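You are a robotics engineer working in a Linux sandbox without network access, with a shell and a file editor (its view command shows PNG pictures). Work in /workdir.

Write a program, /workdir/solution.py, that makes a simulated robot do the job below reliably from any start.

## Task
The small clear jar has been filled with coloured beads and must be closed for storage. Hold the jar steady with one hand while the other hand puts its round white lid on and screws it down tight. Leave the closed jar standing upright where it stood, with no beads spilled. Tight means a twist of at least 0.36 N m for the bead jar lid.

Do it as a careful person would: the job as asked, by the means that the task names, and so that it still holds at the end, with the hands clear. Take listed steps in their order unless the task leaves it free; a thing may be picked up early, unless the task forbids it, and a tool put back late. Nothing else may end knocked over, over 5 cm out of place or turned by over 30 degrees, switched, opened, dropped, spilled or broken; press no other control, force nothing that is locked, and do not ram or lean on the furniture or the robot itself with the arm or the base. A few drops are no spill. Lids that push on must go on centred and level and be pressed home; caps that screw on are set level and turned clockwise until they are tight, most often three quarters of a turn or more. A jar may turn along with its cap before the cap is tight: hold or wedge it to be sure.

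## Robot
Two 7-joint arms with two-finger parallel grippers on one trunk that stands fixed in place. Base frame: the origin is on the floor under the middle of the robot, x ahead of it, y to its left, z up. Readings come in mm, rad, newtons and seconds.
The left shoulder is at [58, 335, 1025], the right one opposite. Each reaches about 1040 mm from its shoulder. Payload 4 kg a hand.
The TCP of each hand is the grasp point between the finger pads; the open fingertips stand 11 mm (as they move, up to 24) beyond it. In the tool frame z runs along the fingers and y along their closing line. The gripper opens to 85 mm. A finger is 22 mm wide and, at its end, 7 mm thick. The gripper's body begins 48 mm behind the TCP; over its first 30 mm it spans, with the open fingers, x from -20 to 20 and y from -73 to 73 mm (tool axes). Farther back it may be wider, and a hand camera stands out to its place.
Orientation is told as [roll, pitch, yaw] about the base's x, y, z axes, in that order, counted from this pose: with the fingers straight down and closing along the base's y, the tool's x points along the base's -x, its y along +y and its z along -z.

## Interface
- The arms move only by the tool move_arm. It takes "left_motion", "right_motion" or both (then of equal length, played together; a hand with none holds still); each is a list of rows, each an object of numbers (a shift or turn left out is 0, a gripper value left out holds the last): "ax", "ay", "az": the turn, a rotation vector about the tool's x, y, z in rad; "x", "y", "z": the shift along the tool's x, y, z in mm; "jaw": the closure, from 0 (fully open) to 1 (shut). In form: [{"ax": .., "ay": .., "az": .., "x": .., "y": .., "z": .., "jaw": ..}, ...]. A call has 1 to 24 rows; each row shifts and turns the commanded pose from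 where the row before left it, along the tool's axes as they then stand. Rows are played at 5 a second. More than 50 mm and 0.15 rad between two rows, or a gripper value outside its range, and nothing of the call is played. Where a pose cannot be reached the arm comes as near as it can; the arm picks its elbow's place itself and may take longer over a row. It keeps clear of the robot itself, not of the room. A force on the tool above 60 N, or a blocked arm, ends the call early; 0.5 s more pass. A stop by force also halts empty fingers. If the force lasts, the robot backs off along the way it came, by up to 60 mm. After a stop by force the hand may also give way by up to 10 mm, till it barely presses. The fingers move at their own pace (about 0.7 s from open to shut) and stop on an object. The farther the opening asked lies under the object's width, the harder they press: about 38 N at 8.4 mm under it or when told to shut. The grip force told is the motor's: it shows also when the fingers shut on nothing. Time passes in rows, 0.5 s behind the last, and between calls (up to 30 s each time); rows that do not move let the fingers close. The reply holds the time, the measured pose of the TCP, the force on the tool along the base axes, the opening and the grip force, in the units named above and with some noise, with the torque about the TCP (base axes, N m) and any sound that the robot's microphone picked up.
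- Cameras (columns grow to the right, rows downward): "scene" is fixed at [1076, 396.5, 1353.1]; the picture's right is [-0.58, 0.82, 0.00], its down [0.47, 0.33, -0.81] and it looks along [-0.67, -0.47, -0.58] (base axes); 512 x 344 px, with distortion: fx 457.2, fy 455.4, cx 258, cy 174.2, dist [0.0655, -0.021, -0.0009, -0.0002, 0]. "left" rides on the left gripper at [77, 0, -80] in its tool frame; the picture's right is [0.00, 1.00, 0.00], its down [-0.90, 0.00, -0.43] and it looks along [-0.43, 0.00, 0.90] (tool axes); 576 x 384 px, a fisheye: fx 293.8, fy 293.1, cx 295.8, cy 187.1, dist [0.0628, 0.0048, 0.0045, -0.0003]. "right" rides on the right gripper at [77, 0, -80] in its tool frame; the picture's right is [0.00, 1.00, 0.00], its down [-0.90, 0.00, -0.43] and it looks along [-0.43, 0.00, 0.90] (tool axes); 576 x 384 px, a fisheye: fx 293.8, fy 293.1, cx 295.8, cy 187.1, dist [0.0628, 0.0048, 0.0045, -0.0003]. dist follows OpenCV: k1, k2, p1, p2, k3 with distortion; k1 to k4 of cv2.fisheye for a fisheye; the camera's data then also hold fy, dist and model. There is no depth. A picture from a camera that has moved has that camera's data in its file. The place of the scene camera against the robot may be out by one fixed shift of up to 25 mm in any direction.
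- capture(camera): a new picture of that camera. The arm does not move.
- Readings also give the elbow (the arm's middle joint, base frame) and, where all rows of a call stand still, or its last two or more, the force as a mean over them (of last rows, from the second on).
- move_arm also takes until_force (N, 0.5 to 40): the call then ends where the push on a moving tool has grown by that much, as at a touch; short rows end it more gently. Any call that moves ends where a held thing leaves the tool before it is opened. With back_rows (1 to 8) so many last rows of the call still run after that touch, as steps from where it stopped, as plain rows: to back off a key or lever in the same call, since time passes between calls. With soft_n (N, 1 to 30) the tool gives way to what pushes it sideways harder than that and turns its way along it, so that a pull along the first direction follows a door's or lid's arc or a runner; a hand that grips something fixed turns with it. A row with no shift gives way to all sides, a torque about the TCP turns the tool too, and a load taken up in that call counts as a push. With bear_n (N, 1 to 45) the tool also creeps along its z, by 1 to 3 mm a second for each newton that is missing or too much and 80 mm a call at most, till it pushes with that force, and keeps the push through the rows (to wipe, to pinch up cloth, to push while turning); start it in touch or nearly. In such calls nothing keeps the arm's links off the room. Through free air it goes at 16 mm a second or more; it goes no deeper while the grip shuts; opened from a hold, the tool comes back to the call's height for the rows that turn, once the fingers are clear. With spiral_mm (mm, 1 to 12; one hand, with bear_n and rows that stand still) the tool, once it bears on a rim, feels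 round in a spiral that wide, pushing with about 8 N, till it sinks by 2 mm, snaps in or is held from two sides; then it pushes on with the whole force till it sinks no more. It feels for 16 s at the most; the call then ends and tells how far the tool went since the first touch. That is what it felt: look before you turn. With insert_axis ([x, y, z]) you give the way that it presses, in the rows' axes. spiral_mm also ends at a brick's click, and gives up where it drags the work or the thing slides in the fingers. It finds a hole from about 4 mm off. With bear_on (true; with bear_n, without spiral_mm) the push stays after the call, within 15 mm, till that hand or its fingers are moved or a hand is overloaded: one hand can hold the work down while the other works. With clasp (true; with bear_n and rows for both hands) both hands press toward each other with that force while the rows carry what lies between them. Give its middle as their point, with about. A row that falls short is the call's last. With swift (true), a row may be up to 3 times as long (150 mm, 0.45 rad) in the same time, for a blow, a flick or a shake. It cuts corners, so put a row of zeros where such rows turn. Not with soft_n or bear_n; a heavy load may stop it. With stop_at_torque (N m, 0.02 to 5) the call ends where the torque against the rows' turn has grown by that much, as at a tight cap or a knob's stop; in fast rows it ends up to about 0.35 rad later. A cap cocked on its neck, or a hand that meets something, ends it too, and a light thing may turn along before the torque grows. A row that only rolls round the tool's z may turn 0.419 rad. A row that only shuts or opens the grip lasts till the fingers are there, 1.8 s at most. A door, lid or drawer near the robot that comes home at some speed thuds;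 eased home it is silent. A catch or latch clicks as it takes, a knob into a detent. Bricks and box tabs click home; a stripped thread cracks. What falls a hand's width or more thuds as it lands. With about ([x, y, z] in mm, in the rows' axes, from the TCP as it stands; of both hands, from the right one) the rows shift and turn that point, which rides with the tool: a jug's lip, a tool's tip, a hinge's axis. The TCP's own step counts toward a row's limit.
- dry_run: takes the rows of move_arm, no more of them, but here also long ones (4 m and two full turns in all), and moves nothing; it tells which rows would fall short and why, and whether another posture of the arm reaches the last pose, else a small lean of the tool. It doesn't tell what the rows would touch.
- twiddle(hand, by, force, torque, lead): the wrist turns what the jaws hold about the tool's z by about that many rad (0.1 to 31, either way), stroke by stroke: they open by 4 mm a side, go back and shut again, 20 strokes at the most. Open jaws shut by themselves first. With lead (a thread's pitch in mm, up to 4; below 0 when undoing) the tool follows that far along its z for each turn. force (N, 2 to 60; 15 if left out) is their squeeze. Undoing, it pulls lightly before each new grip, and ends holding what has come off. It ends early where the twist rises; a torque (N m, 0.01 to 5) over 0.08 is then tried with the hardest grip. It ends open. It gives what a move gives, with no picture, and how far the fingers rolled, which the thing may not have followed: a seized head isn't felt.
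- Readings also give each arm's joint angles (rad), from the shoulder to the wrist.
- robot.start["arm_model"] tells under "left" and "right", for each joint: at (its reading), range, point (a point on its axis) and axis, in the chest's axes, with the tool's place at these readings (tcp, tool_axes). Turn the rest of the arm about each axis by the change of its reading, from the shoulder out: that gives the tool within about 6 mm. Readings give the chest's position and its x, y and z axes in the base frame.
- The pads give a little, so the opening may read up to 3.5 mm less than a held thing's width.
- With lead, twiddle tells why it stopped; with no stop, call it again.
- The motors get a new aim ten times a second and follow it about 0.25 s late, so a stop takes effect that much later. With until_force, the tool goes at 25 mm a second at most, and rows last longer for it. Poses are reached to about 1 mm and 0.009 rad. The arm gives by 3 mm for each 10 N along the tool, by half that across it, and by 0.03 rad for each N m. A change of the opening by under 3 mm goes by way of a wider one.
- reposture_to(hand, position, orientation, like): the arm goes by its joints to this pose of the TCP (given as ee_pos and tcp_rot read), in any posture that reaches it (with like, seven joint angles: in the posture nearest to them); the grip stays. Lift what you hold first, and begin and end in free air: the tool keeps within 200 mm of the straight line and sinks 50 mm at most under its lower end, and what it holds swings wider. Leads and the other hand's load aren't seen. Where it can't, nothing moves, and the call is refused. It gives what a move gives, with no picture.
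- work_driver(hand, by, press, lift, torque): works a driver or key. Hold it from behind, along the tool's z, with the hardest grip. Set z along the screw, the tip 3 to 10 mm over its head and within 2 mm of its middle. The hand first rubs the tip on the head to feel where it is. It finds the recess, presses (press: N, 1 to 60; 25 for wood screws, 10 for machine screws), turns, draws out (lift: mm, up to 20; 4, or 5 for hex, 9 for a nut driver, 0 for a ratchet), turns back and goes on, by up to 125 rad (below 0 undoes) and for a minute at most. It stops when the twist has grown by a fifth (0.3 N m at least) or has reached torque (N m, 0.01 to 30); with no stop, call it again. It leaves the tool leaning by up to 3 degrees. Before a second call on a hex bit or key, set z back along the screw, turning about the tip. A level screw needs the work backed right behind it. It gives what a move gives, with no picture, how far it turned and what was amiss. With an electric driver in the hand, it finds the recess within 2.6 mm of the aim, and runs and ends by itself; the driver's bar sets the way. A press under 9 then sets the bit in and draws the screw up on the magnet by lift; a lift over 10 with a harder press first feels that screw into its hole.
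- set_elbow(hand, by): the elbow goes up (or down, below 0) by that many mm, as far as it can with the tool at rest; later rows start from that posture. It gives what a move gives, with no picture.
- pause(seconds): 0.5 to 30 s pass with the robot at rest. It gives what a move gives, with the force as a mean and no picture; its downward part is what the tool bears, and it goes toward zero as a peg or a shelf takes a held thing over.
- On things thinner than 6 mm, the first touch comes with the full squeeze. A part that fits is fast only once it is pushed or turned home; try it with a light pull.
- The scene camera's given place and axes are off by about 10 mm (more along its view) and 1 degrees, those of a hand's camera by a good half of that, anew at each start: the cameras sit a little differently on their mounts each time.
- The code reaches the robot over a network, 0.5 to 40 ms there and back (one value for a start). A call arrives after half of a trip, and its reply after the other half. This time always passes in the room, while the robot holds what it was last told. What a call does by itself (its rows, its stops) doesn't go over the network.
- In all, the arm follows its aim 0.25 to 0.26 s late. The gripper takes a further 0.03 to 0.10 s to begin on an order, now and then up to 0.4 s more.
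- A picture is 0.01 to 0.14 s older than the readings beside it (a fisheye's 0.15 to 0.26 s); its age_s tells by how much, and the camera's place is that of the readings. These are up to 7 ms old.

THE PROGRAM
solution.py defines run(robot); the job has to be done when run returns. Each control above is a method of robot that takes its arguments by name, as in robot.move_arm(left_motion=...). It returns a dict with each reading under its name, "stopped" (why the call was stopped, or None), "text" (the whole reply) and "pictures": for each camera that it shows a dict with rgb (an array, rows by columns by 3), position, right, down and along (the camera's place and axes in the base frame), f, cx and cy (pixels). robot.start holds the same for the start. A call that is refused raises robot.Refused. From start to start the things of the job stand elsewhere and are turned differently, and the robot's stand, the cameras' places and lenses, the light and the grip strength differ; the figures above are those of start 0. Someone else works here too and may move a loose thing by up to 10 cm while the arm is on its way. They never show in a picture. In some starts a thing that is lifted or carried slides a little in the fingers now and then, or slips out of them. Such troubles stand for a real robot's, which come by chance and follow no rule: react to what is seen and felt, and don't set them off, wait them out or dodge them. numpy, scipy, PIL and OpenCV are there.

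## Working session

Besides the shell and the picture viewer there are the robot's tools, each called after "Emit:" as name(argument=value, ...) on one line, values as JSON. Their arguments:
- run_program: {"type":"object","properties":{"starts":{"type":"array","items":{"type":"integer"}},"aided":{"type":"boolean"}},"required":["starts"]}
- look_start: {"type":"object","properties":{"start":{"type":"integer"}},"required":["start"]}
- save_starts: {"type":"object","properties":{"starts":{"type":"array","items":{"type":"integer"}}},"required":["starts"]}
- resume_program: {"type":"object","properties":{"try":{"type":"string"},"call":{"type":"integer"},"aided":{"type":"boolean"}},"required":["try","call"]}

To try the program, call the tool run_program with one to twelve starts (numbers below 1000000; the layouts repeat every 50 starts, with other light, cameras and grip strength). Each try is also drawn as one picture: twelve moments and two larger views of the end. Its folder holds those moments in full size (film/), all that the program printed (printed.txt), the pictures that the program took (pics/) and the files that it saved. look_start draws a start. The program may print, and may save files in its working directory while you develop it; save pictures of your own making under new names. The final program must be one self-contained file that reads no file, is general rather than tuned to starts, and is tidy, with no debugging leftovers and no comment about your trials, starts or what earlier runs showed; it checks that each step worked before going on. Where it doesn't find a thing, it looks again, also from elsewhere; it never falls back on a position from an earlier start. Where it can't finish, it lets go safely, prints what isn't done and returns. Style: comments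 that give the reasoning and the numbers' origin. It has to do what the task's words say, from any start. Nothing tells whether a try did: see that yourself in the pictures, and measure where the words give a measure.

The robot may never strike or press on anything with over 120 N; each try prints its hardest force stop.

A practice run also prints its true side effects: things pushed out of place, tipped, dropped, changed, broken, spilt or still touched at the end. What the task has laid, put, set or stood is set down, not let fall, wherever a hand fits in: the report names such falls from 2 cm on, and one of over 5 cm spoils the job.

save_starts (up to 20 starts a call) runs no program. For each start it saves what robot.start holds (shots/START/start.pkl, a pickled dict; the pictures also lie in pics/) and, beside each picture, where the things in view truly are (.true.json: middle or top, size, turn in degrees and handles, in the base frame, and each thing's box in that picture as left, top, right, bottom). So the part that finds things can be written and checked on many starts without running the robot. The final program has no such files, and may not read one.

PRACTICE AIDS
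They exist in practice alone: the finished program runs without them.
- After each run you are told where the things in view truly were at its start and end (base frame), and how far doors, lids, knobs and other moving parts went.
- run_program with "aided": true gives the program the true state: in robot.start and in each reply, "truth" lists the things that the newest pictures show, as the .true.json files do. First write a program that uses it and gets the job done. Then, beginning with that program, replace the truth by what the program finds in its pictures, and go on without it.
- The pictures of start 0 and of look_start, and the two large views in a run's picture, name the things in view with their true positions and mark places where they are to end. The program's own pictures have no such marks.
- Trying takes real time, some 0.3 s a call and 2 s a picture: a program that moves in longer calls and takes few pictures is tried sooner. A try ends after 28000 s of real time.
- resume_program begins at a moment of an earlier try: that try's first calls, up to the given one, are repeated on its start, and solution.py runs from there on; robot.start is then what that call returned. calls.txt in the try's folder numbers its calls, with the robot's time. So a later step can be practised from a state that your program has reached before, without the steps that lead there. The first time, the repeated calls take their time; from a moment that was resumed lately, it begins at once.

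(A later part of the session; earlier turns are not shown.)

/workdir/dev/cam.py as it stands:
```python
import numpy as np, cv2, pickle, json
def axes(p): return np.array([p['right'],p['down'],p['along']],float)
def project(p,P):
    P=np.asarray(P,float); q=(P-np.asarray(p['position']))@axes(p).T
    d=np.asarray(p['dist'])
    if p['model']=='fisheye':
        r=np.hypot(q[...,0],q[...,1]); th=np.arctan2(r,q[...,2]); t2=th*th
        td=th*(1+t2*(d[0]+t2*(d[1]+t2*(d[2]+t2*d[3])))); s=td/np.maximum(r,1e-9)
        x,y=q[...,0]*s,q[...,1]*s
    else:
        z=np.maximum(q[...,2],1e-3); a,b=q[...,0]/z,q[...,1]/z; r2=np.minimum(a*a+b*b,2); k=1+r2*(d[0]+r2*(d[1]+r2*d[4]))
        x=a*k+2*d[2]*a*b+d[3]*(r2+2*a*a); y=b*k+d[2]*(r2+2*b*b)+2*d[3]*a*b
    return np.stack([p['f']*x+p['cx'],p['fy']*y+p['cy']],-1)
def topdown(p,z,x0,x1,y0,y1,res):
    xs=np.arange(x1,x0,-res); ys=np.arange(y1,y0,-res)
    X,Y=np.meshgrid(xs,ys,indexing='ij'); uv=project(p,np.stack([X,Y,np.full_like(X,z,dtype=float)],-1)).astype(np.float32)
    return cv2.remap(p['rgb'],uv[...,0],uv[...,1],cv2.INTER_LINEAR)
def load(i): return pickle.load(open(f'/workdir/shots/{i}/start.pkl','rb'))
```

View /tmp/a.png

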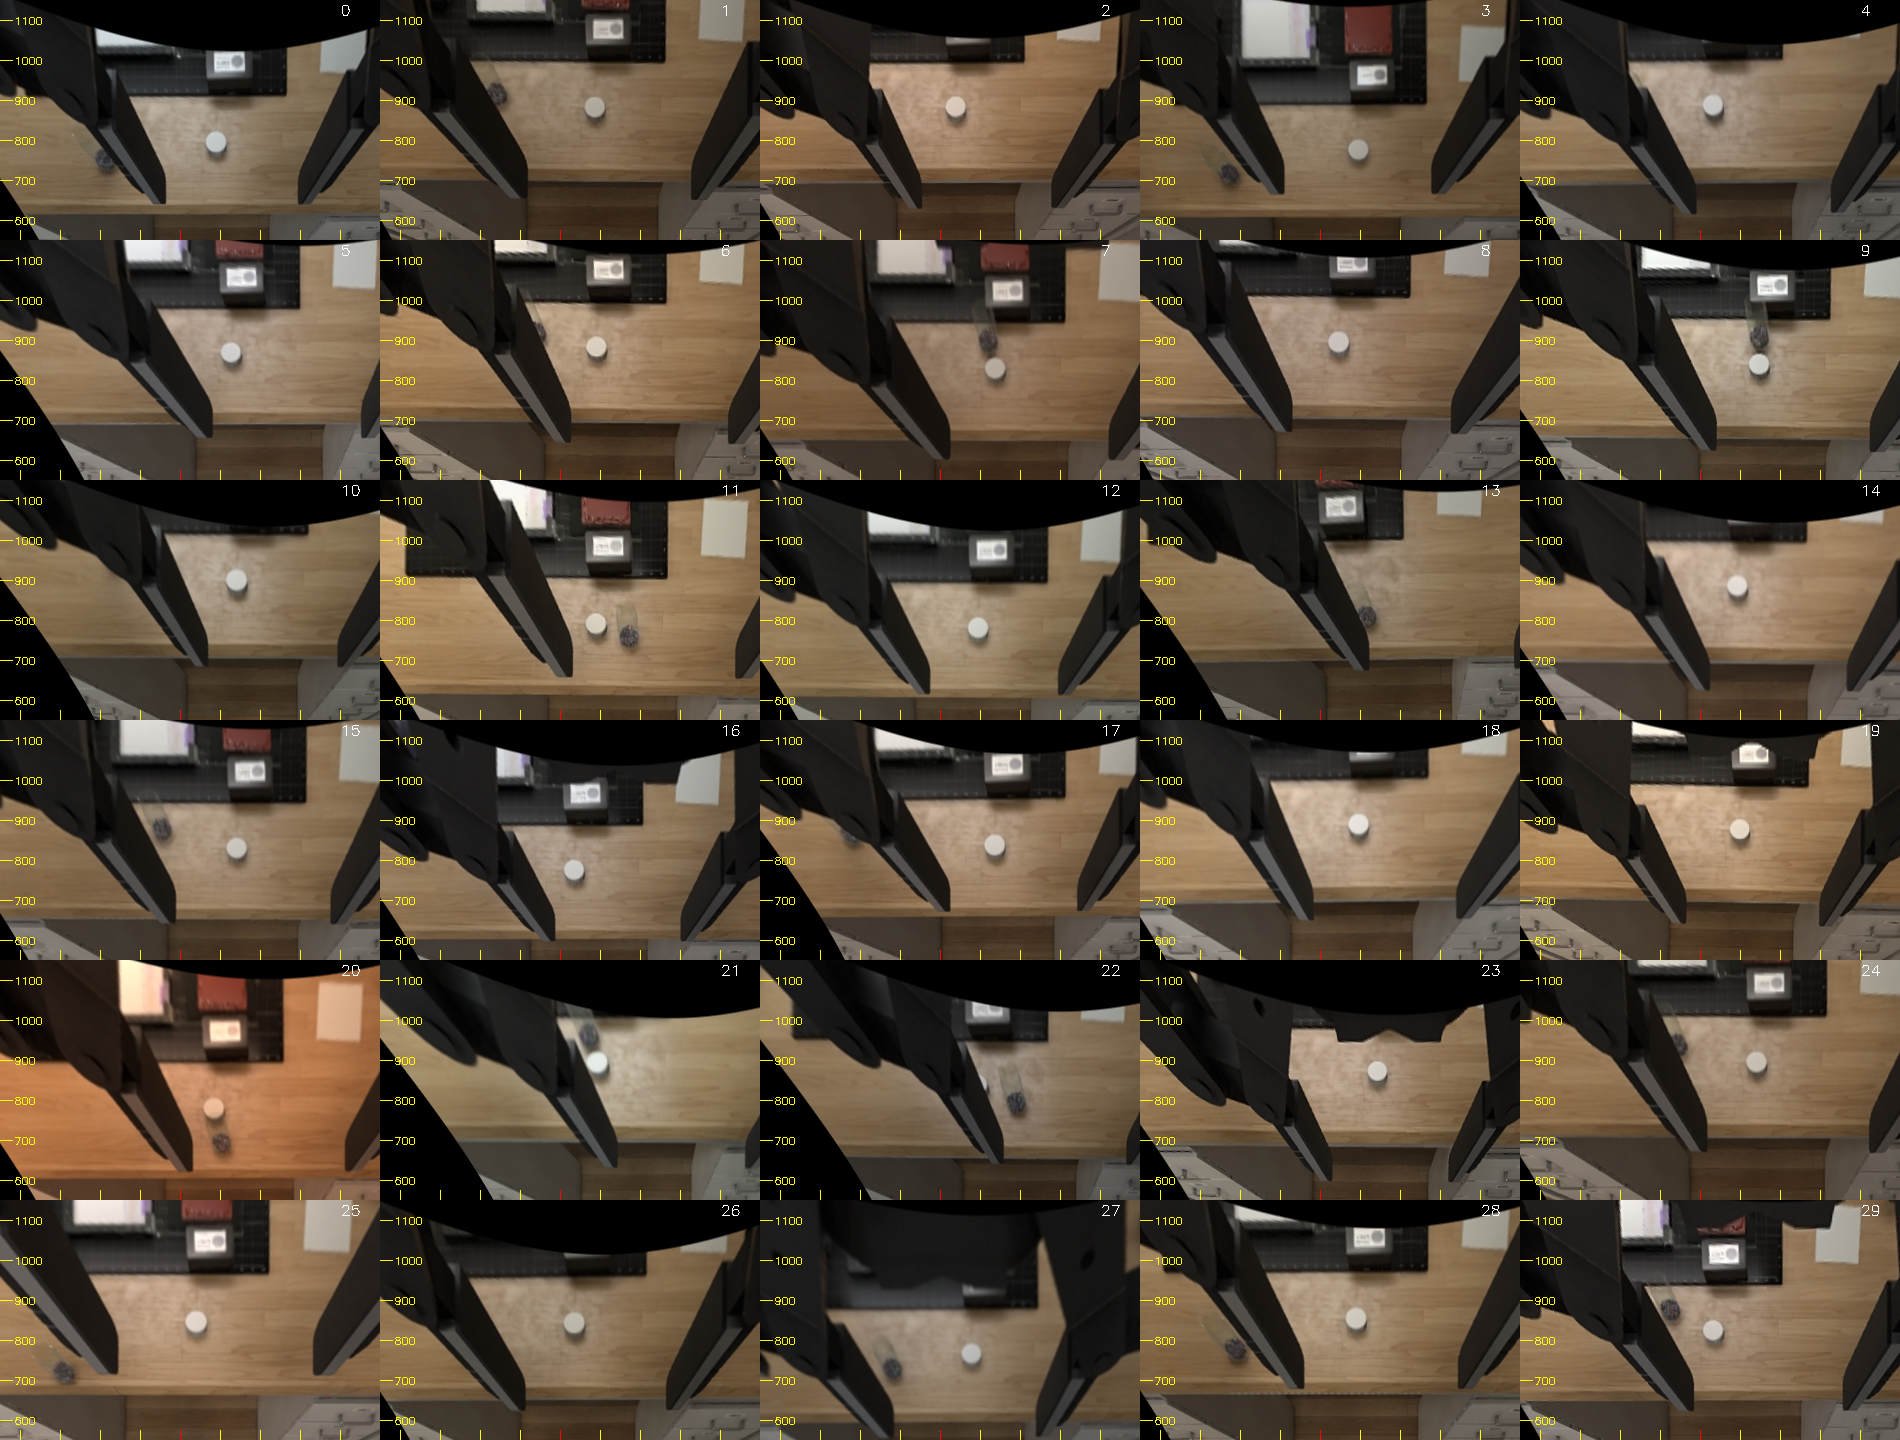

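```bash
cd /workdir/dev; python3 -c "
from cam import *
from scipy.spatial.transform import Rotation as Ro
np.set_printoptions(precision=1,suppress=True)
R0=np.diag([-1.,1,-1])
for i in range(30):
    s=load(i); o=''
    for h in ['left','right']:
        p=s['pictures'][h]; R=Ro.from_euler('xyz',s[h+'_tcp_rot']).as_matrix()@R0
        a=R.T@p['along']
        o+=f\"{R.T@(p['position']-np.array(s[h+'_ee_pos']))} {np.degrees(np.arctan2(-a[0],a[2])):.1f} {np.degrees(a[1]):.1f} f{p['f']} {p['model']} {p['rgb'].shape[:2]} {s[h+'_tcp_rot'][2]}| \"
    p=s['pictures']['scene']
    print(i,o,p['f'],p['model'],p['rgb'].shape[:2])
"
```

```text
0 [ 77.5   1.  -79.9] 25.5 -0.1 f293.8 fisheye (384, 576) 0.0| [ 75.6  -0.7 -80.5] 25.5 -0.1 f293.8 fisheye (384, 576) 0.0|  457.2 radial (344, 512)
1 [ 76.1   0.4 -79.7] 25.6 -0.0 f293.8 fisheye (384, 576) 0.0| [ 77.8  -1.1 -80.5] 25.6 -0.0 f293.8 fisheye (384, 576) 0.0|  367.0 radial (344, 512)
2 [ 78.3  -0.4 -79.8] 25.5 -0.0 f293.8 fisheye (384, 576) 0.0| [ 75.9   1.3 -80.4] 25.5 -0.0 f293.8 fisheye (384, 576) 0.0|  364.3 radial (344, 512)
3 [ 76.9   1.1 -79.8] 25.3 -0.0 f293.8 fisheye (384, 576) 0.0| [ 76.1  -1.5 -80.6] 25.4 -0.0 f293.8 fisheye (384, 576) 0.0|  438.4 radial (344, 512)
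4 [ 77.9  -0.4 -79.5] 25.5 0.0 f293.8 fisheye (384, 576) 0.0| [ 75.3   1.2 -80.4] 25.4 0.0 f293.8 fisheye (384, 576) 0.0|  450.1 radial (344, 512)
5 [ 75.8  -0.1 -79.8] 25.5 -0.0 f293.8 fisheye (384, 576) 0.0| [ 78.3  -0.9 -80.4] 25.5 0.1 f293.8 fisheye (384, 576) -0.002|  457.2 radial (344, 512)
6 [ 76.   -0.3 -79.6] 25.5 -0.0 f293.8 fisheye (384, 576) 0.0| [ 78.3  -0.4 -80. ] 25.6 0.0 f293.8 fisheye (384, 576) 0.0|  437.0 radial (344, 512)
7 [ 78.3  -0.2 -79.6] 25.6 0.0 f293.8 fisheye (384, 576) 0.0| [ 76.    1.2 -80.4] 25.6 0.0 f293.8 fisheye (384, 576) 0.0|  457.2 radial (344, 512)
8 [ 77.4   0.8 -79.4] 25.6 -0.0 f293.8 fisheye (384, 576) 0.0| [ 75.4  -0.5 -80.3] 25.5 -0.0 f293.8 fisheye (384, 576) 0.0|  457.2 radial (344, 512)
9 [ 77.3   1.1 -79.8] 25.5 -0.0 f293.8 fisheye (384, 576) 0.0| [ 75.9  -1.1 -80.4] 25.5 -0.0 f293.8 fisheye (384, 576) 0.0|  456.8 radial (344, 512)
10 [ 76.3   0.8 -79.8] 25.4 -0.0 f293.8 fisheye (384, 576) 0.0| [ 77.2  -1.3 -80.6] 25.4 -0.1 f293.8 fisheye (384, 576) -0.002|  396.7 radial (344, 512)
11 [ 77.8  -0.8 -79.8] 25.5 -0.0 f293.8 fisheye (384, 576) 0.0| [ 76.1   1.  -80.7] 25.5 -0.0 f293.8 fisheye (384, 576) 0.0|  457.2 radial (344, 512)
12 [ 76.8   0.5 -79.9] 25.4 -0.1 f293.8 fisheye (384, 576) 0.0| [ 76.4  -1.  -80.4] 25.4 -0.1 f293.8 fisheye (384, 576) 0.0|  457.2 radial (344, 512)
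13 [ 76.   -0.3 -79.6] 25.5 0.0 f293.8 fisheye (384, 576) 0.0| [ 78.5  -0.2 -80.3] 25.4 0.1 f293.8 fisheye (384, 576) -0.002|  441.0 radial (344, 512)
14 [ 76.4   0.8 -79.6] 25.5 -0.0 f293.8 fisheye (384, 576) -0.001| [ 77.   -1.2 -80.4] 25.5 -0.1 f293.8 fisheye (384, 576) 0.0|  457.2 radial (344, 512)
15 [ 76.2   1.  -79.9] 25.5 -0.1 f293.8 fisheye (384, 576) 0.0| [ 77.1  -1.8 -80.4] 25.5 -0.0 f293.8 fisheye (384, 576) 0.0|  457.2 radial (344, 512)
16 [ 78.3  -0.4 -79.4] 25.5 -0.0 f293.8 fisheye (384, 576) 0.0| [ 75.9   1.3 -80.5] 25.6 -0.0 f293.8 fisheye (384, 576) 0.0|  457.2 radial (344, 512)
17 [ 76.9   1.2 -79.6] 25.5 0.0 f293.8 fisheye (384, 576) 0.0| [ 76.3  -1.6 -80.3] 25.6 0.0 f293.8 fisheye (384, 576) 0.0|  385.0 radial (344, 512)
18 [ 76.1  -0.3 -79.9] 25.5 0.0 f293.8 fisheye (384, 576) 0.0| [ 78.5  -0.1 -80.4] 25.5 -0.0 f293.8 fisheye (384, 576) 0.0|  428.3 radial (344, 512)
19 [ 76.3   1.3 -79.6] 25.6 -0.1 f293.8 fisheye (384, 576) 0.0| [ 76.4  -1.9 -80.4] 25.6 -0.1 f293.8 fisheye (384, 576) 0.0|  411.9 radial (344, 512)
20 [ 76.3  -0.8 -80.1] 25.5 0.0 f293.8 fisheye (384, 576) 0.0| [ 78.2   0.8 -80.7] 25.4 -0.0 f293.8 fisheye (384, 576) 0.0|  457.2 radial (344, 512)
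21 [ 77.1   1.3 -79.5] 25.5 0.0 f293.8 fisheye (384, 576) 0.0| [ 76.1  -1.6 -80.4] 25.5 0.1 f293.8 fisheye (384, 576) -0.002|  457.2 radial (344, 512)
22 [ 77.8   0.6 -79.6] 25.5 0.0 f293.8 fisheye (384, 576) 0.0| [ 75.4   0.  -80.7] 25.6 0.0 f293.8 fisheye (384, 576) 0.0|  457.2 radial (344, 512)
23 [ 77.3  -0.8 -79.5] 25.4 -0.0 f293.8 fisheye (384, 576) 0.0| [ 77.2   1.3 -80.4] 25.4 -0.0 f293.8 fisheye (384, 576) 0.0|  457.2 radial (344, 512)
24 [ 76.7   1.3 -79.7] 25.6 -0.0 f293.8 fisheye (384, 576) 0.0| [ 76.7  -1.6 -80.1] 25.6 -0.0 f293.8 fisheye (384, 576) 0.0|  457.2 radial (344, 512)
25 [ 77.2   1.2 -79.8] 25.4 -0.0 f293.8 fisheye (384, 576) 0.0| [ 75.9  -1.2 -80.7] 25.5 -0.0 f293.8 fisheye (384, 576) -0.002|  407.4 radial (344, 512)
26 [ 76.   -0.5 -79.5] 25.5 0.1 f293.8 fisheye (384, 576) 0.0| [ 78.4   0.4 -80.4] 25.5 0.0 f293.8 fisheye (384, 576) 0.0|  417.0 radial (344, 512)
27 [ 78.   -0.7 -79.7] 25.6 0.1 f293.8 fisheye (384, 576) 0.0| [ 76.1   1.3 -80.5] 25.6 0.0 f293.8 fisheye (384, 576) 0.0|  382.2 radial (344, 512)
28 [ 77.3   1.  -79.8] 25.6 0.0 f293.8 fisheye (384, 576) 0.0| [ 76.2  -0.9 -80.2] 25.6 0.0 f293.8 fisheye (384, 576) 0.0|  457.2 radial (344, 512)
29 [ 76.   -0.9 -79.6] 25.4 -0.1 f293.8 fisheye (384, 576) 0.0| [ 78.7   0.6 -80.6] 25.5 -0.0 f293.8 fisheye (384, 576) 0.0|  431.1 radial (344, 512)
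```

```bash
cd /workdir/dev; python3 -c "
from cam import *
T=[load(i)['pictures'][h]['rgb'][...,::-1] for i,h in [(23,'right'),(27,'right'),(25,'right'),(23,'left'),(27,'left'),(0,'right')]]
T=[(255*(t/255.)**0.6).astype(np.uint8) for t in T]
cv2.imwrite('/tmp/a.png',np.vstack([np.hstack(T[j:j+3]) for j in range(0,6,3)]))
for i in [23,27,25]: print(load(i)['text'])
"
```

```text
time_s: 0.0
left_ee_pos: [479.7, 255.3, 1032.6]
left_tcp_rot: [0.0, 0.0, 0.0]
left_ft_force: [-0.8, -0.1, -0.2]
left_wrist_torque: [-0.02, 0.0, 0.0]
left_width: 85.1
left_finger_force: 0.1
left_joint angles: [-0.298, 0.374, -0.674, 1.529, 0.237, 1.321, 2.742]
left_elbow: [200.9, 381.9, 1417.4]
right_ee_pos: [424.4, -176.9, 1062.6]
right_tcp_rot: [0.0, 0.0, 0.0]
right_ft_force: [0.0, 0.0, -0.4]
right_wrist_torque: [0.0, 0.0, 0.0]
right_width: 85.2
right_finger_force: 0.1
right_joint angles: [-0.363, 0.386, -1.087, 1.543, 0.344, 1.421, 2.396]
right_elbow: [198.8, -393.9, 1416.7]
chest position: [-0.1, 0.1, 1024.9]
chest axes: [[1.0, -0.0002, 0.0], [0.0002, 1.0, 0.0], [0.0, 0.0, 1.0]]
time_s: 0.0
left_ee_pos: [506.2, 198.5, 1035.0]
left_tcp_rot: [0.0, 0.0, 0.0]
left_ft_force: [0.0, -0.7, 0.3]
left_wrist_torque: [0.0, -0.01, -0.01]
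left_width: 85.2
left_finger_force: 0.2
left_joint angles: [-0.325, 0.599, -1.079, 1.386, 0.524, 1.461, 2.409]
left_elbow: [276.6, 413.2, 1374.6]
right_ee_pos: [362.5, -100.8, 1141.8]
right_tcp_rot: [0.0, 0.0, 0.0]
right_ft_force: [0.9, 0.0, 0.1]
right_wrist_torque: [0.02, 0.01, 0.0]
right_width: 85.2
right_finger_force: 0.1
right_joint angles: [0.6, 0.159, -0.056, 1.377, 0.009, 1.606, 2.485]
right_elbow: [116.8, -295.3, 1441.0]
chest position: [-0.0, 0.2, 1024.9]
chest axes: [[1.0, -0.0002, 0.0], [0.0002, 1.0, 0.0], [0.0, 0.0, 1.0]]
time_s: 0.0
left_ee_pos: [458.4, 292.3, 1100.8]
left_tcp_rot: [0.0, -0.002, 0.0]
left_ft_force: [0.4, -0.4, -0.7]
left_wrist_torque: [-0.03, 0.0, -0.03]
left_width: 85.2
left_finger_force: 0.0
left_joint angles: [-0.674, 0.398, -1.148, 1.422, 0.361, 1.548, 2.69]
left_elbow: [179.9, 435.6, 1413.5]
right_ee_pos: [451.2, -88.6, 1122.7]
right_tcp_rot: [0.002, 0.0, -0.002]
right_ft_force: [0.2, -0.2, -0.2]
right_wrist_torque: [0.01, -0.02, 0.0]
right_width: 85.1
right_finger_force: 0.0
right_joint angles: [0.372, 0.37, -0.286, 1.169, 0.101, 1.614, 2.505]
right_elbow: [203.5, -282.6, 1417.5]
chest position: [0.1, 0.0, 1024.8]
chest axes: [[1.0, -0.0002, 0.0], [0.0002, 1.0, 0.0], [0.0, 0.0, 1.0]]
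```

View /tmp/a.png

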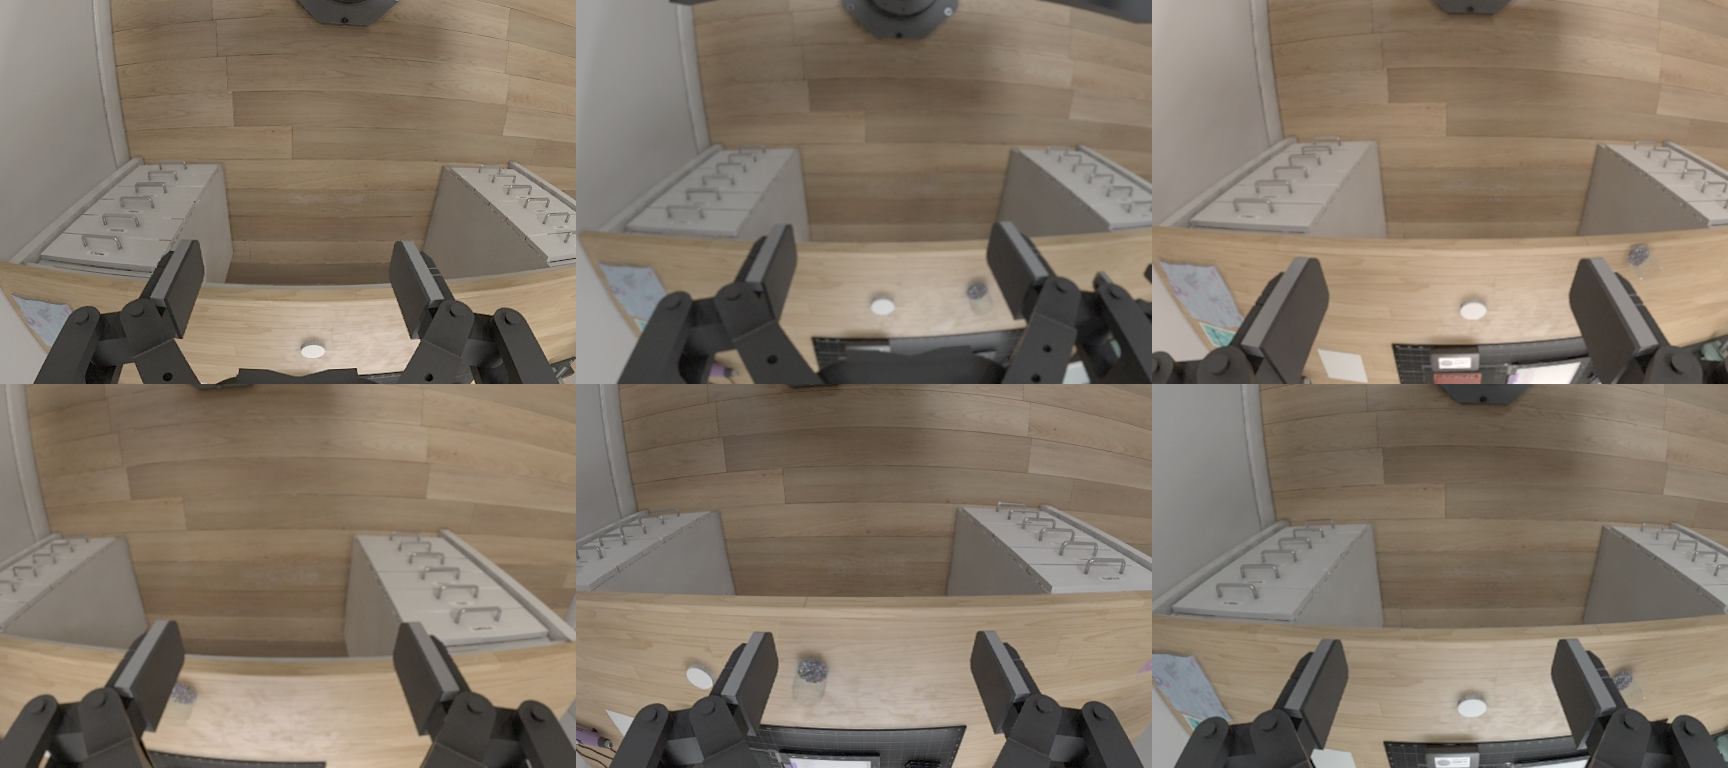

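```bash
cd /workdir
cat > dev/lib0.py <<'E'
import numpy as np, pickle, cv2
from scipy.spatial.transform import Rotation as Rot
R0=np.diag([-1.,1,-1])
def orient(head,tilt):
    h,a=np.radians(head),np.radians(tilt)
    z=np.array([np.sin(a)*np.cos(h),np.sin(a)*np.sin(h),-np.cos(a)])
    x=np.array([np.cos(a)*np.cos(h),np.cos(a)*np.sin(h),np.sin(a)])
    return np.column_stack([x,np.cross(z,x),z])
class Rig:
    def __init__(s,robot):
        s.r=robot; s.last=robot.start; s.n=0; s.log=[]
    def pose(s,h): return np.array(s.last[h+'_ee_pos'],float), Rot.from_euler('xyz',s.last[h+'_tcp_rot']).as_matrix()@R0
    def rows(s,h,way,step=40,turn=.13):
        p,R=s.pose(h); out=[]
        for q,Q in way:
            q=np.array(q,float); rv=Rot.from_matrix(R.T@Q).as_rotvec()
            n=max(1,int(np.ceil(max(np.linalg.norm(q-p)/step,np.linalg.norm(rv)/turn))))
            d=(q-p)/n
            for i in range(n):
                t=R.T@d; out.append(dict(x=t[0],y=t[1],z=t[2],ax=rv[0]/n,ay=rv[1]/n,az=rv[2]/n)); R=R@Rot.from_rotvec(rv/n).as_matrix()
            p=q
        return [{k:float(v) for k,v in r.items()} for r in out]
    def call(s,name,**kw):
        s.last=getattr(s.r,name)(**kw); return s.last
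    def go(s,step=40,jaw=None,kw={},**ways):
        rows={h:s.rows(h,w,step) for h,w in ways.items()}
        n=max(map(len,rows.values()))
        for h in rows:
            rows[h]+=[{} for _ in range(n-len(rows[h]))]
            if jaw is not None: rows[h][0]['jaw']=jaw
        for i in range(0,n,24):
            r=s.call('move_arm',**{h+'_motion':v[i:i+24] for h,v in rows.items()},**kw)
            if r['stopped']: print('STOP',r['stopped']); break
        for h,w in ways.items():
            p,R=s.pose(h); print(h,'t',r['time_s'],'err',np.round(p-w[-1][0],1),np.round(Rot.from_matrix(R@w[-1][1].T).as_rotvec(),3),'F',r[h+'_ft_force'],'q',r[h+'_joint angles'],'w',r[h+'_width'])
        return r
    def shot(s,c,tag=''):
        r=s.r.capture(camera=c); s.cap=r
        s.log.append(dict(tag=tag,cam=c,pic=r['pictures'][c],read={k:v for k,v in r.items() if k!='pictures'},last={k:v for k,v in s.last.items() if k!='pictures'}))
        pickle.dump(s.log,open('log.pkl','wb'))
        return r['pictures'][c]
E
cat > dev/e1.py <<'E'
def run(robot):
    g=Rig(robot)
    r=g.go(left=[([520,330,1080],orient(-100,0)),([560,300,1060],orient(-20,20))],right=[([520,-300,1080],orient(100,0)),([560,-270,1060],orient(20,20))])
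    print(r['text']); print(r.keys(), r['pictures'].keys())
    g.shot('left'); print(g.cap['text']); g.shot('right')
    g.go(left=[([620,260,1000],orient(-30,45))],right=[([640,-200,1000],orient(40,45))])
    g.shot('left'); g.shot('right')
    g.go(left=[([680,230,900],orient(-45,70))],right=[([760,-100,880],orient(45,45))])
    g.shot('left'); g.shot('right'); g.shot('scene')
    g.go(left=[([692,218,842],orient(-45,72))],right=[([762,-98,835],orient(45,45))])
    g.shot('left'); g.shot('right'); g.shot('scene')
    g.go(left=[([727,183,826],orient(-45,72))])
    g.shot('left'); g.shot('scene')
    g.go(right=[([760,-100,900],orient(45,45)),([740,0,900],orient(80,60))])
    g.shot('right')
    g.go(right=[([730,168,960],orient(70,45))])
    g.shot('right'); g.shot('left')
    print(robot.dry_run(right_motion=[{'z':500}])['text'])
E
cat dev/lib0.py dev/e1.py > solution.py
```

```text
(no output)
```

Emit:
run_program(starts=[0], aided=true)

```text
start 0: the program ran to its end; ended at 14 s after 23 calls; force stops 0; side effects: none; picture: runs/003_start0/film.png
truly, at the start (base frame, mm): bead jar middle [734.0, 176.0, 828.0], turned 58.0 degrees; bead jar lid middle [770.0, -90.0, 805.0], turned -90.0 degrees
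truly, at the end (base frame, mm): bead jar middle [734.0, 176.0, 828.0], turned 58.0 degrees; bead jar lid middle [770.0, -90.0, 805.0], turned -90.0 degrees; card panel middle [1067.0, 133.0, 810.0], its own corners [[996.0, 186.0, 810.0], [998.0, 77.0, 810.0], [1139.0, 81.0, 810.0], [1137.0, 190.0, 810.0]], 100% lying open; lilac ink pad middle [1059.0, 296.0, 814.0], turned -105.0 degrees; masking tape strip middle [1042.0, 26.0, 813.0], turned -90.0 degrees; grey ink pad lid middle [929.0, -122.0, 820.0], turned 2.0 degrees; grey ink pad middle [929.0, -122.0, 814.0], turned 2.0 degrees; stamping press middle [1098.0, 110.0, 812.0], turned -90.0 degrees; scrap paper sheet middle [1098.0, 112.0, 809.0], its own corners [[989.0, 194.0, 809.0], [990.0, 28.0, 809.0], [1207.0, 30.0, 809.0], [1206.0, 195.0, 809.0]], 100% lying open; glass craft mat middle [1108.0, 56.0, 802.0], turned -90.0 degrees
truly, parts that move: stamping press lid turns from 0 (shut) to 181 (open) degrees: 181 at the start, 181 to 181 on the way, 181 at the end
239, -0.115, 1.602, -0.115, 0.979, 0.405]
left_elbow: [157.2, 346.1, 1433.4]
right_ee_pos: [560.8, -270.3, 1060.9]
right_tcp_rot: [0.002, 0.352, -2.792]
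right_ft_force: [-0.3, 0.8, 0.2]
right_wrist_torque: [0.02, 0.01, 0.0]
right_width: 85.3
right_finger_force: 0.0
right_joint angles: [-0.024, 0.239, -0.101, 1.599, -0.086, 0.967, 0.314]
right_elbow: [156.7, -339.2, 1431.3]
left joints allow a turn about the tool's z of: [3.665, -3.665]
right joints allow a turn about the tool's z of: [4.189, -3.665]
chest position: [0.1, 0.0, 1024.8]
chest axes: [[1.0, 0.0, 0.0], [0.0, 1.0, 0.0], [0.0, 0.0, 1.0]]
dict_keys(['stopped', 'text', 'time_s', 'left_ee_pos', 'left_tcp_rot', 'left_ft_force', 'left_wrist_torque', 'left_width', 'left_finger_force', 'left_joint angles', 'left_elbow', 'right_ee_pos', 'right_tcp_rot', 'right_ft_force', 'right_wrist_torque', 'right_width', 'right_finger_force', 'right_joint angles', 'right_elbow', "left joints allow a turn about the tool's z of", "right joints allow a turn about the tool's z of", 'chest position', 'chest axes', 'truth', 'pictures']) dict_keys([])
taken
left t 6.8 err [ 1.3  1.  -0.3] [0.001 0.001 0.004] F [-0.3, 1.0, -0.2] q [-0.642, 0.424, -0.717, 1.936, -0.581, 0.237, 1.112] w 85.3
right t 6.8 err [-0.3 -0.3 -0.1] [-0.003  0.007  0.003] F [0.2, -0.1, 0.2] q [-0.499, 0.496, -0.67, 1.806, -0.511, 0.342, 1.121] w 85.3
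left t 8.5 err [ 0.2 -0.9  1.8] [ 0.002 -0.007 -0.002] F [0.1, -0.1, -0.4] q [-0.949, 1.393, -1.271, 1.902, -0.152, -0.119, 1.611] w 85.3
right t 8.5 err [ 1.5  4.2 -1.4] [-0.001 -0.004 -0.002] F [0.5, -1.1, 1.8] q [-0.127, 0.915, -0.499, 1.431, -0.405, 0.244, 1.084] w 85.3
left t 9.4 err [-2.1 -1.  -1.2] [-0.002 -0.    -0.004] F [0.7, -0.5, -0.8] q [-0.925, 1.595, -1.257, 1.854, -0.031, -0.155, 1.667] w 85.3
right t 9.4 err [-2.4 -1.6  1.3] [ 0.007 -0.003 -0.002] F [-0.3, -0.9, 0.6] q [-0.169, 1.002, -0.56, 1.457, -0.384, 0.157, 1.136] w 85.3
left t 10.4 err [3.  0.3 0.5] [-0.001  0.003  0.003] F [-1.2, 0.1, 0.5] q [-0.798, 1.623, -1.26, 1.731, -0.026, -0.168, 1.648] w 85.3
right t 12.5 err [ 0.7 -0.1  1.1] [-0.003 -0.002  0.002] F [-0.2, -0.4, 0.1] q [-0.216, 1.243, -0.862, 1.026, -0.309, 0.771, 1.574] w 85.3
right t 14.2 err [-0.1 -1.8 -1.6] [ 0.005  0.004 -0.001] F [0.4, 0.4, 0.6] q [0.305, 1.052, -0.456, 0.778, -0.208, 0.78, 0.902] w 85.3
right hand would fall short: row 1 (row 1: joint 4 at its end (1 is at the shoulder); short by 361.0 mm and 0.0 rad; no clear posture reaches the last pose from here)
```

```bash
cd /workdir; ls runs/003_start0 runs/003_start0/pics; cat runs/003_start0/calls.txt | cut -c1-150; head -30 runs/003_start0/printed.txt; cat > dev/mont.py <<'E'
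import sys,glob,cv2,numpy as np
def mont(ims,cols=3,w=576,h=384,gamma=.7):
    T=[(255*(cv2.resize(i,(w,h))/255.)**gamma).astype(np.uint8) for i in ims]
    while len(T)%cols: T.append(T[0]*0)
    return np.vstack([np.hstack(T[j:j+cols]) for j in range(0,len(T),cols)])
if __name__=='__main__':
    fs=sys.argv[2:]; ims=[]
    for f in fs:
        im=cv2.imread(f); cv2.putText(im,f.split('/')[0 if 'runs' not in f else 1][-9:]+' '+f.split('/')[-1],(4,14),0,.45,(0,255,255)); ims.append(im)
    cv2.imwrite('/tmp/a.png',mont(ims,int(sys.argv[1])))
E
python3 dev/mont.py 3 $(ls runs/003_start0/pics/*.png | grep -v 000_)
```

```text
runs/003_start0:
calls.txt
film
film.png
log.pkl
pics
printed.txt
solution.py

runs/003_start0/pics:
000_left.json
000_left.png
000_right.json
000_right.png
000_scene.json
000_scene.png
003_left.json
003_left.png
004_right.json
004_right.png
006_left.json
006_left.png
007_right.json
007_right.png
009_left.json
009_left.png
010_right.json
010_right.png
011_scene.json
011_scene.png
013_left.json
013_left.png
014_right.json
014_right.png
015_scene.json
015_scene.png
017_left.json
017_left.png
018_scene.json
018_scene.png
020_right.json
020_right.png
022_right.json
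022_right.png
023_left.json
023_left.png
1 5.1 s move_arm
2 5.1 s capture
3 5.2 s capture
4 6.8 s move_arm
5 6.8 s capture
6 6.8 s capture
7 8.5 s move_arm
8 8.5 s capture
9 8.5 s capture
10 8.5 s capture
11 9.4 s move_arm
12 9.4 s capture
13 9.4 s capture
14 9.4 s capture
15 10.4 s move_arm
16 10.4 s capture
17 10.4 s capture
18 12.5 s move_arm
19 12.5 s capture
20 14.2 s move_arm
21 14.2 s capture
22 14.2 s capture
23 14.2 s dry_run
left t 5.1 err [-0.6 -0.1 -0.2] [-0.002  0.003 -0.003] F [0.2, 0.7, 0.7] q [-0.112, 0.239, -0.115, 1.602, -0.115, 0.979, 0.405] w 85.3
right t 5.1 err [ 0.8 -0.3  0.9] [-0.001 -0.003 -0.   ] F [-0.3, 0.8, 0.2] q [-0.024, 0.239, -0.101, 1.599, -0.086, 0.967, 0.314] w 85.3
time_s: 5.1
left_ee_pos: [559.4, 299.9, 1059.8]
left_tcp_rot: [0.003, 0.347, 2.791]
left_ft_force: [0.2, 0.7, 0.7]
left_wrist_torque: [0.02, -0.01, 0.02]
left_width: 85.3
left_finger_force: 0.1
left_joint angles: [-0.112, 0.239, -0.115, 1.602, -0.115, 0.979, 0.405]
left_elbow: [157.2, 346.1, 1433.4]
right_ee_pos: [560.8, -270.3, 1060.9]
right_tcp_rot: [0.002, 0.352, -2.792]
right_ft_force: [-0.3, 0.8, 0.2]
right_wrist_torque: [0.02, 0.01, 0.0]
right_width: 85.3
right_finger_force: 0.0
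right_joint angles: [-0.024, 0.239, -0.101, 1.599, -0.086, 0.967, 0.314]
right_elbow: [156.7, -339.2, 1431.3]
left joints allow a turn about the tool's z of: [3.665, -3.665]
right joints allow a turn about the tool's z of: [4.189, -3.665]
chest position: [0.1, 0.0, 1024.8]
chest axes: [[1.0, 0.0, 0.0], [0.0, 1.0, 0.0], [0.0, 0.0, 1.0]]
dict_keys(['stopped', 'text', 'time_s', 'left_ee_pos', 'left_tcp_rot', 'left_ft_force', 'left_wrist_torque', 'left_width', 'left_finger_force', 'left_joint angles', 'left_elbow', 'right_ee_pos', 'right_tcp_rot', 'right_ft_force', 'right_wrist_torque', 'right_width', 'right_finger_force', 'right_joint angles', 'right_elbow', "left joints allow a turn about the tool's z of", "right joints allow a turn about the tool's z of", 'chest position', 'chest axes', 'truth', 'pictures']) dict_keys([])
taken
left t 6.8 err [ 1.3  1.  -0.3] [0.001 0.001 0.004] F [-0.3, 1.0, -0.2] q [-0.642, 0.424, -0.717, 1.936, -0.581, 0.237, 1.112] w 85.3
right t 6.8 err [-0.3 -0.3 -0.1] [-0.003  0.007  0.003] F [0.2, -0.1, 0.2] q [-0.499, 0.496, -0.67, 1.806, -0.511, 0.342, 1.121] w 85.3
left t 8.5 err [ 0.2 -0.9  1.8] [ 0.002 -0.007 -0.002] F [0.1, -0.1, -0.4] q [-0.949, 1.393, -1.271, 1.902, -0.152, -0.119, 1.611] w 85.3
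right t 8.5 err [ 1.5  4.2 -1.4] [-0.001 -0.004 -0.002] F [0.5, -1.1, 1.8] q [-0.127, 0.915, -0.499, 1.431, -0.405, 0.244, 1.084] w 85.3
left t 9.4 err [-2.1 -1.  -1.2] [-0.002 -0.    -0.004] F [0.7, -0.5, -0.8] q [-0.925, 1.595, -1.257, 1.854, -0.031, -0.155, 1.667] w 85.3
```

View /tmp/a.png

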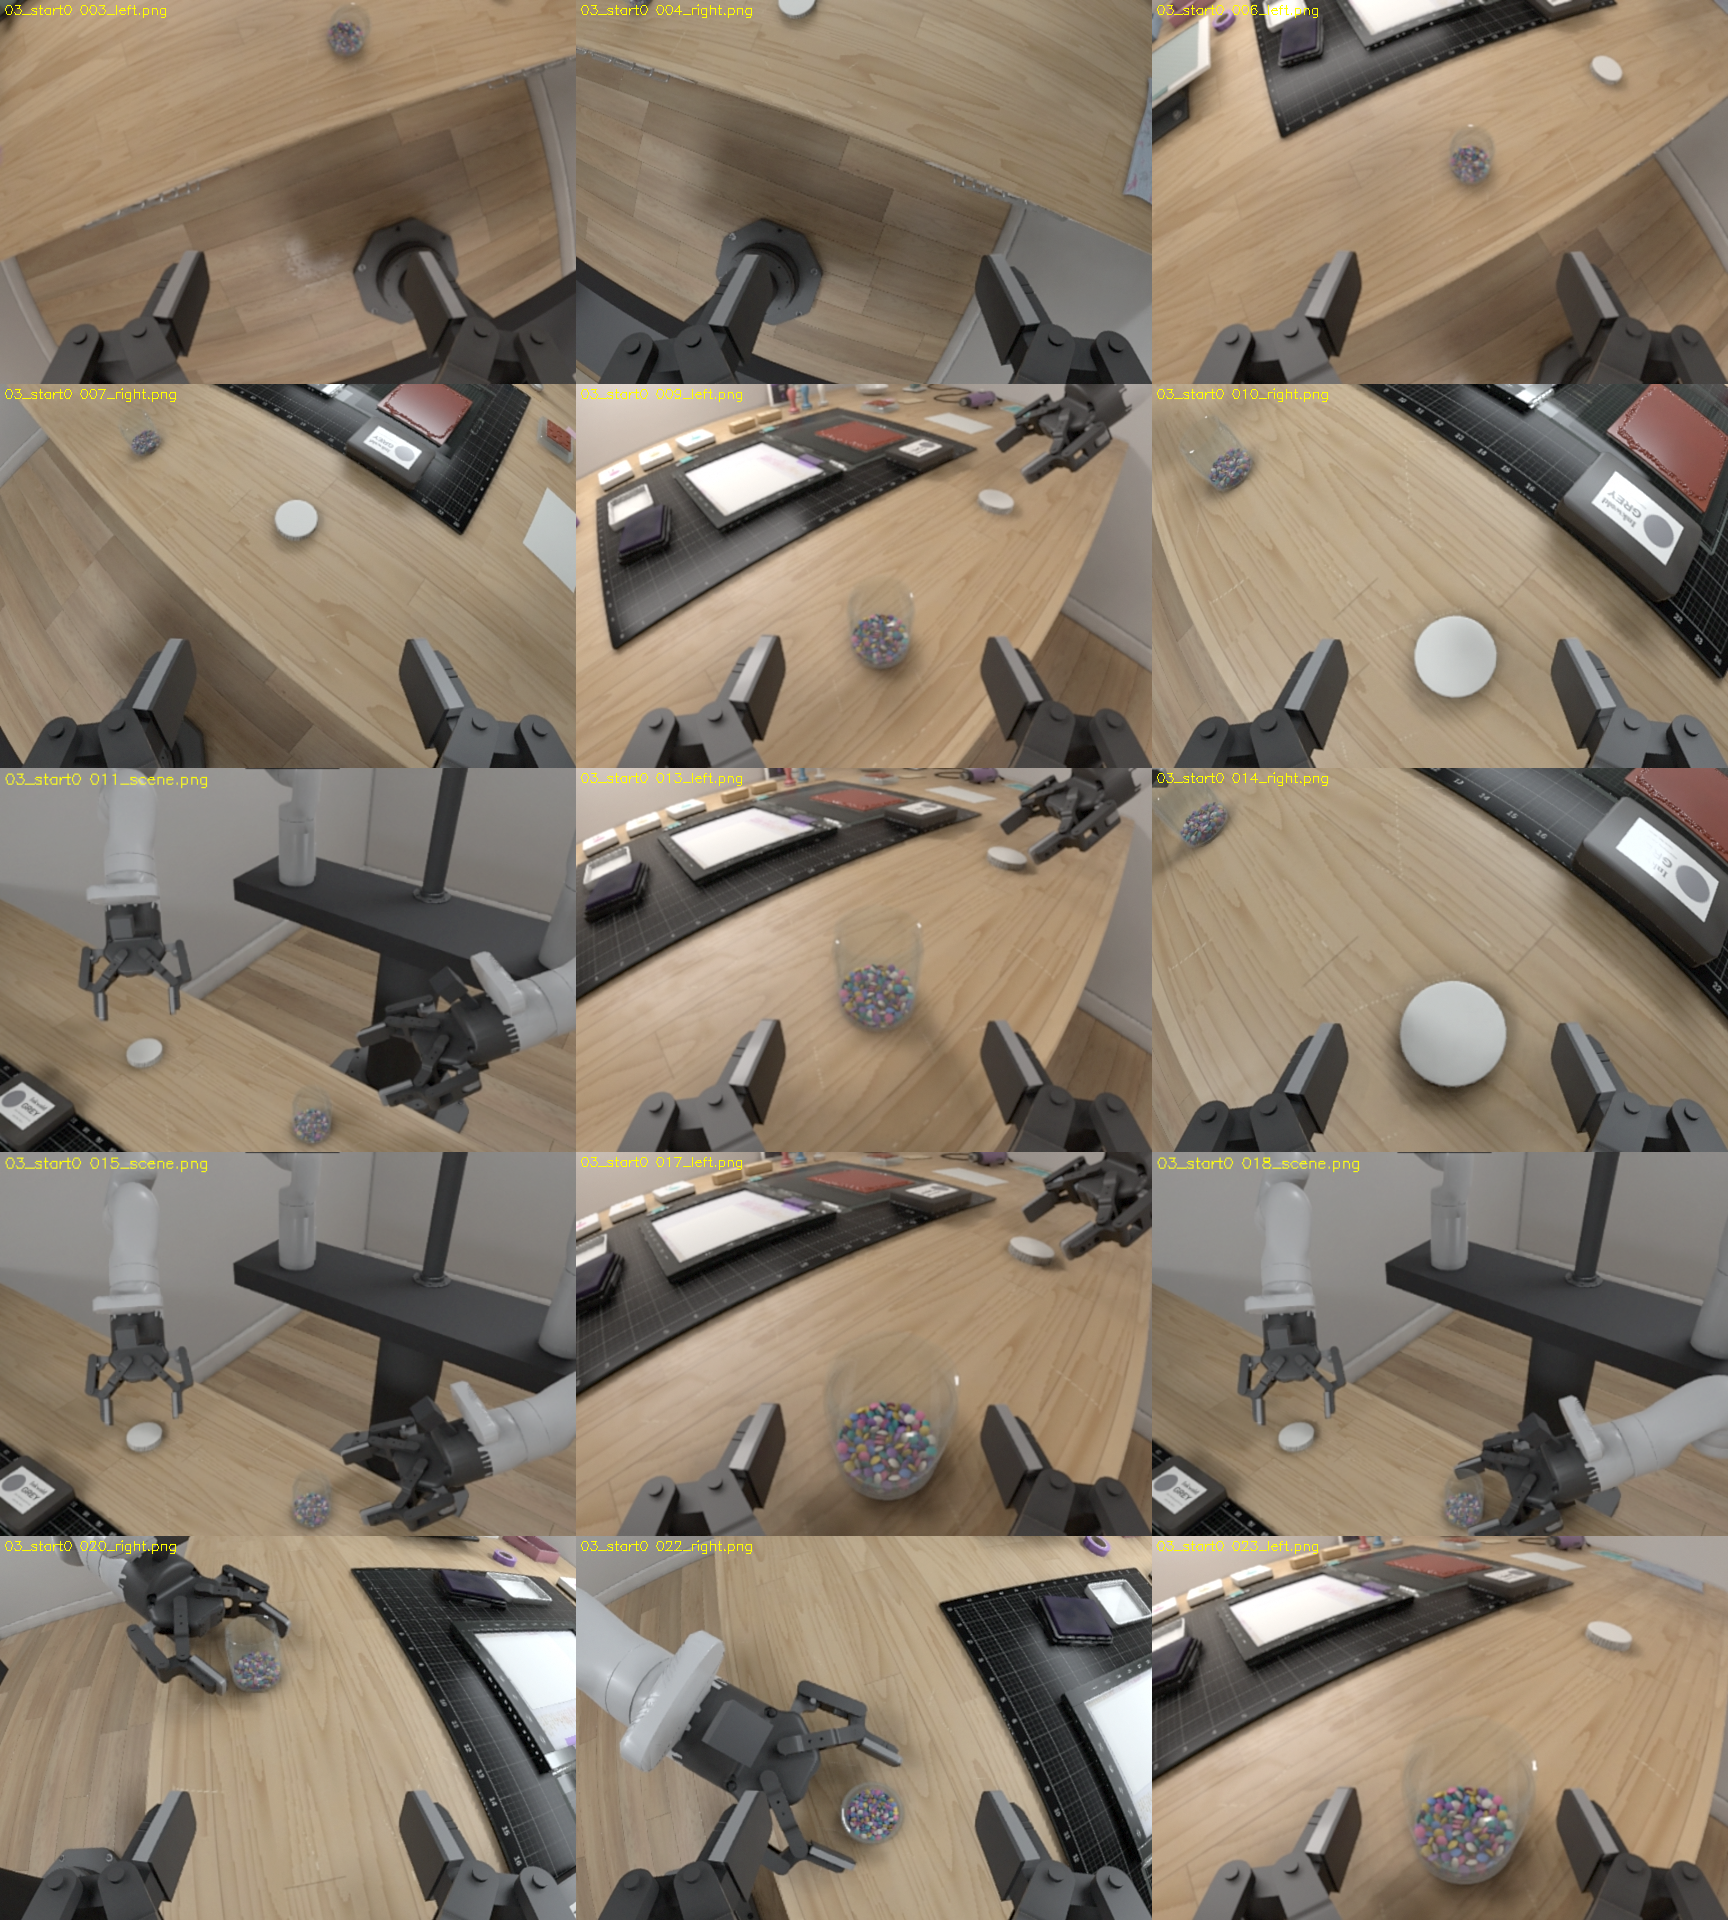

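```bash
cd /workdir; python3 -c "
import cv2,numpy as np
d='runs/003_start0/pics/'
a=cv2.imread(d+'022_right.png')[220:340,235:355]; b=cv2.imread(d+'023_left.png')[170:360,215:405]; c=cv2.imread(d+'020_right.png')[60:180,190:310]
cv2.imwrite('/tmp/a.png',np.hstack([cv2.resize(x,(600,600),interpolation=cv2.INTER_CUBIC) for x in (a,b,c)]))
"
cd dev; python3 -c "
import pickle,numpy as np
from lib0 import *
np.set_printoptions(precision=2,suppress=True)
L=pickle.load(open('../runs/003_start0/log.pkl','rb'))
print(L[0]['read'].keys())
for e in L:
    h=e['cam']
    if h=='scene': continue
    s=e['last'];p=e['pic'];R=Rot.from_euler('xyz',s[h+'_tcp_rot']).as_matrix()@R0
    C=np.array([p['right'],p['down'],p['along']]).T
    print(h,R.T@(p['position']-np.array(s[h+'_ee_pos'])),(p['position']-np.array(s[h+'_ee_pos']))-R@[77,0,-80],np.degrees(Rot.from_matrix(R.T@C).as_euler('xyz')),p['age_s'])
"
```

```text
dict_keys(['stopped', 'text', 'taken', 'truth'])
left [ 75.8   -1.03 -80.42] [-0.84  1.4  -0.02] [-25.41   0.1   90.1 ] 0.184
right [ 78.14   1.31 -79.96] [ 1.46 -0.86  0.36] [-25.48   0.01  90.11] 0.213
left [ 76.19  -0.42 -80.5 ] [-0.59  0.82 -0.22] [-25.45   0.09  90.06] 0.19
right [ 77.52   1.46 -79.88] [ 1.29 -0.82  0.27] [-25.47   0.13  90.09] 0.21
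left [ 76.34  -0.42 -81.09] [-0.58  1.18 -0.25] [-25.47   0.16  90.01] 0.17
right [ 77.01   1.74 -80.25] [ 1.11 -1.36  0.19] [-25.47   0.07  90.03] 0.223
left [ 76.16  -0.02 -81.04] [-0.86  0.9  -0.48] [-25.49   0.01  90.  ] 0.176
right [ 77.73   1.53 -79.69] [ 1.6  -0.56  0.3 ] [-25.54   0.14  90.09] 0.216
left [ 76.32  -0.33 -81.32] [-0.81  1.26 -0.24] [-25.45   0.07  90.01] 0.17
right [ 77.19   1.55 -80.55] [ 1.46 -0.64  0.45] [-25.48   0.04  90.03] 0.219
right [ 77.03   1.67 -80.4 ] [ 1.48 -0.82  0.29] [-25.54  -0.01  90.03] 0.233
left [ 76.22  -0.35 -81.29] [-0.8   1.28 -0.34] [-25.43   0.12  90.01] 0.176
```

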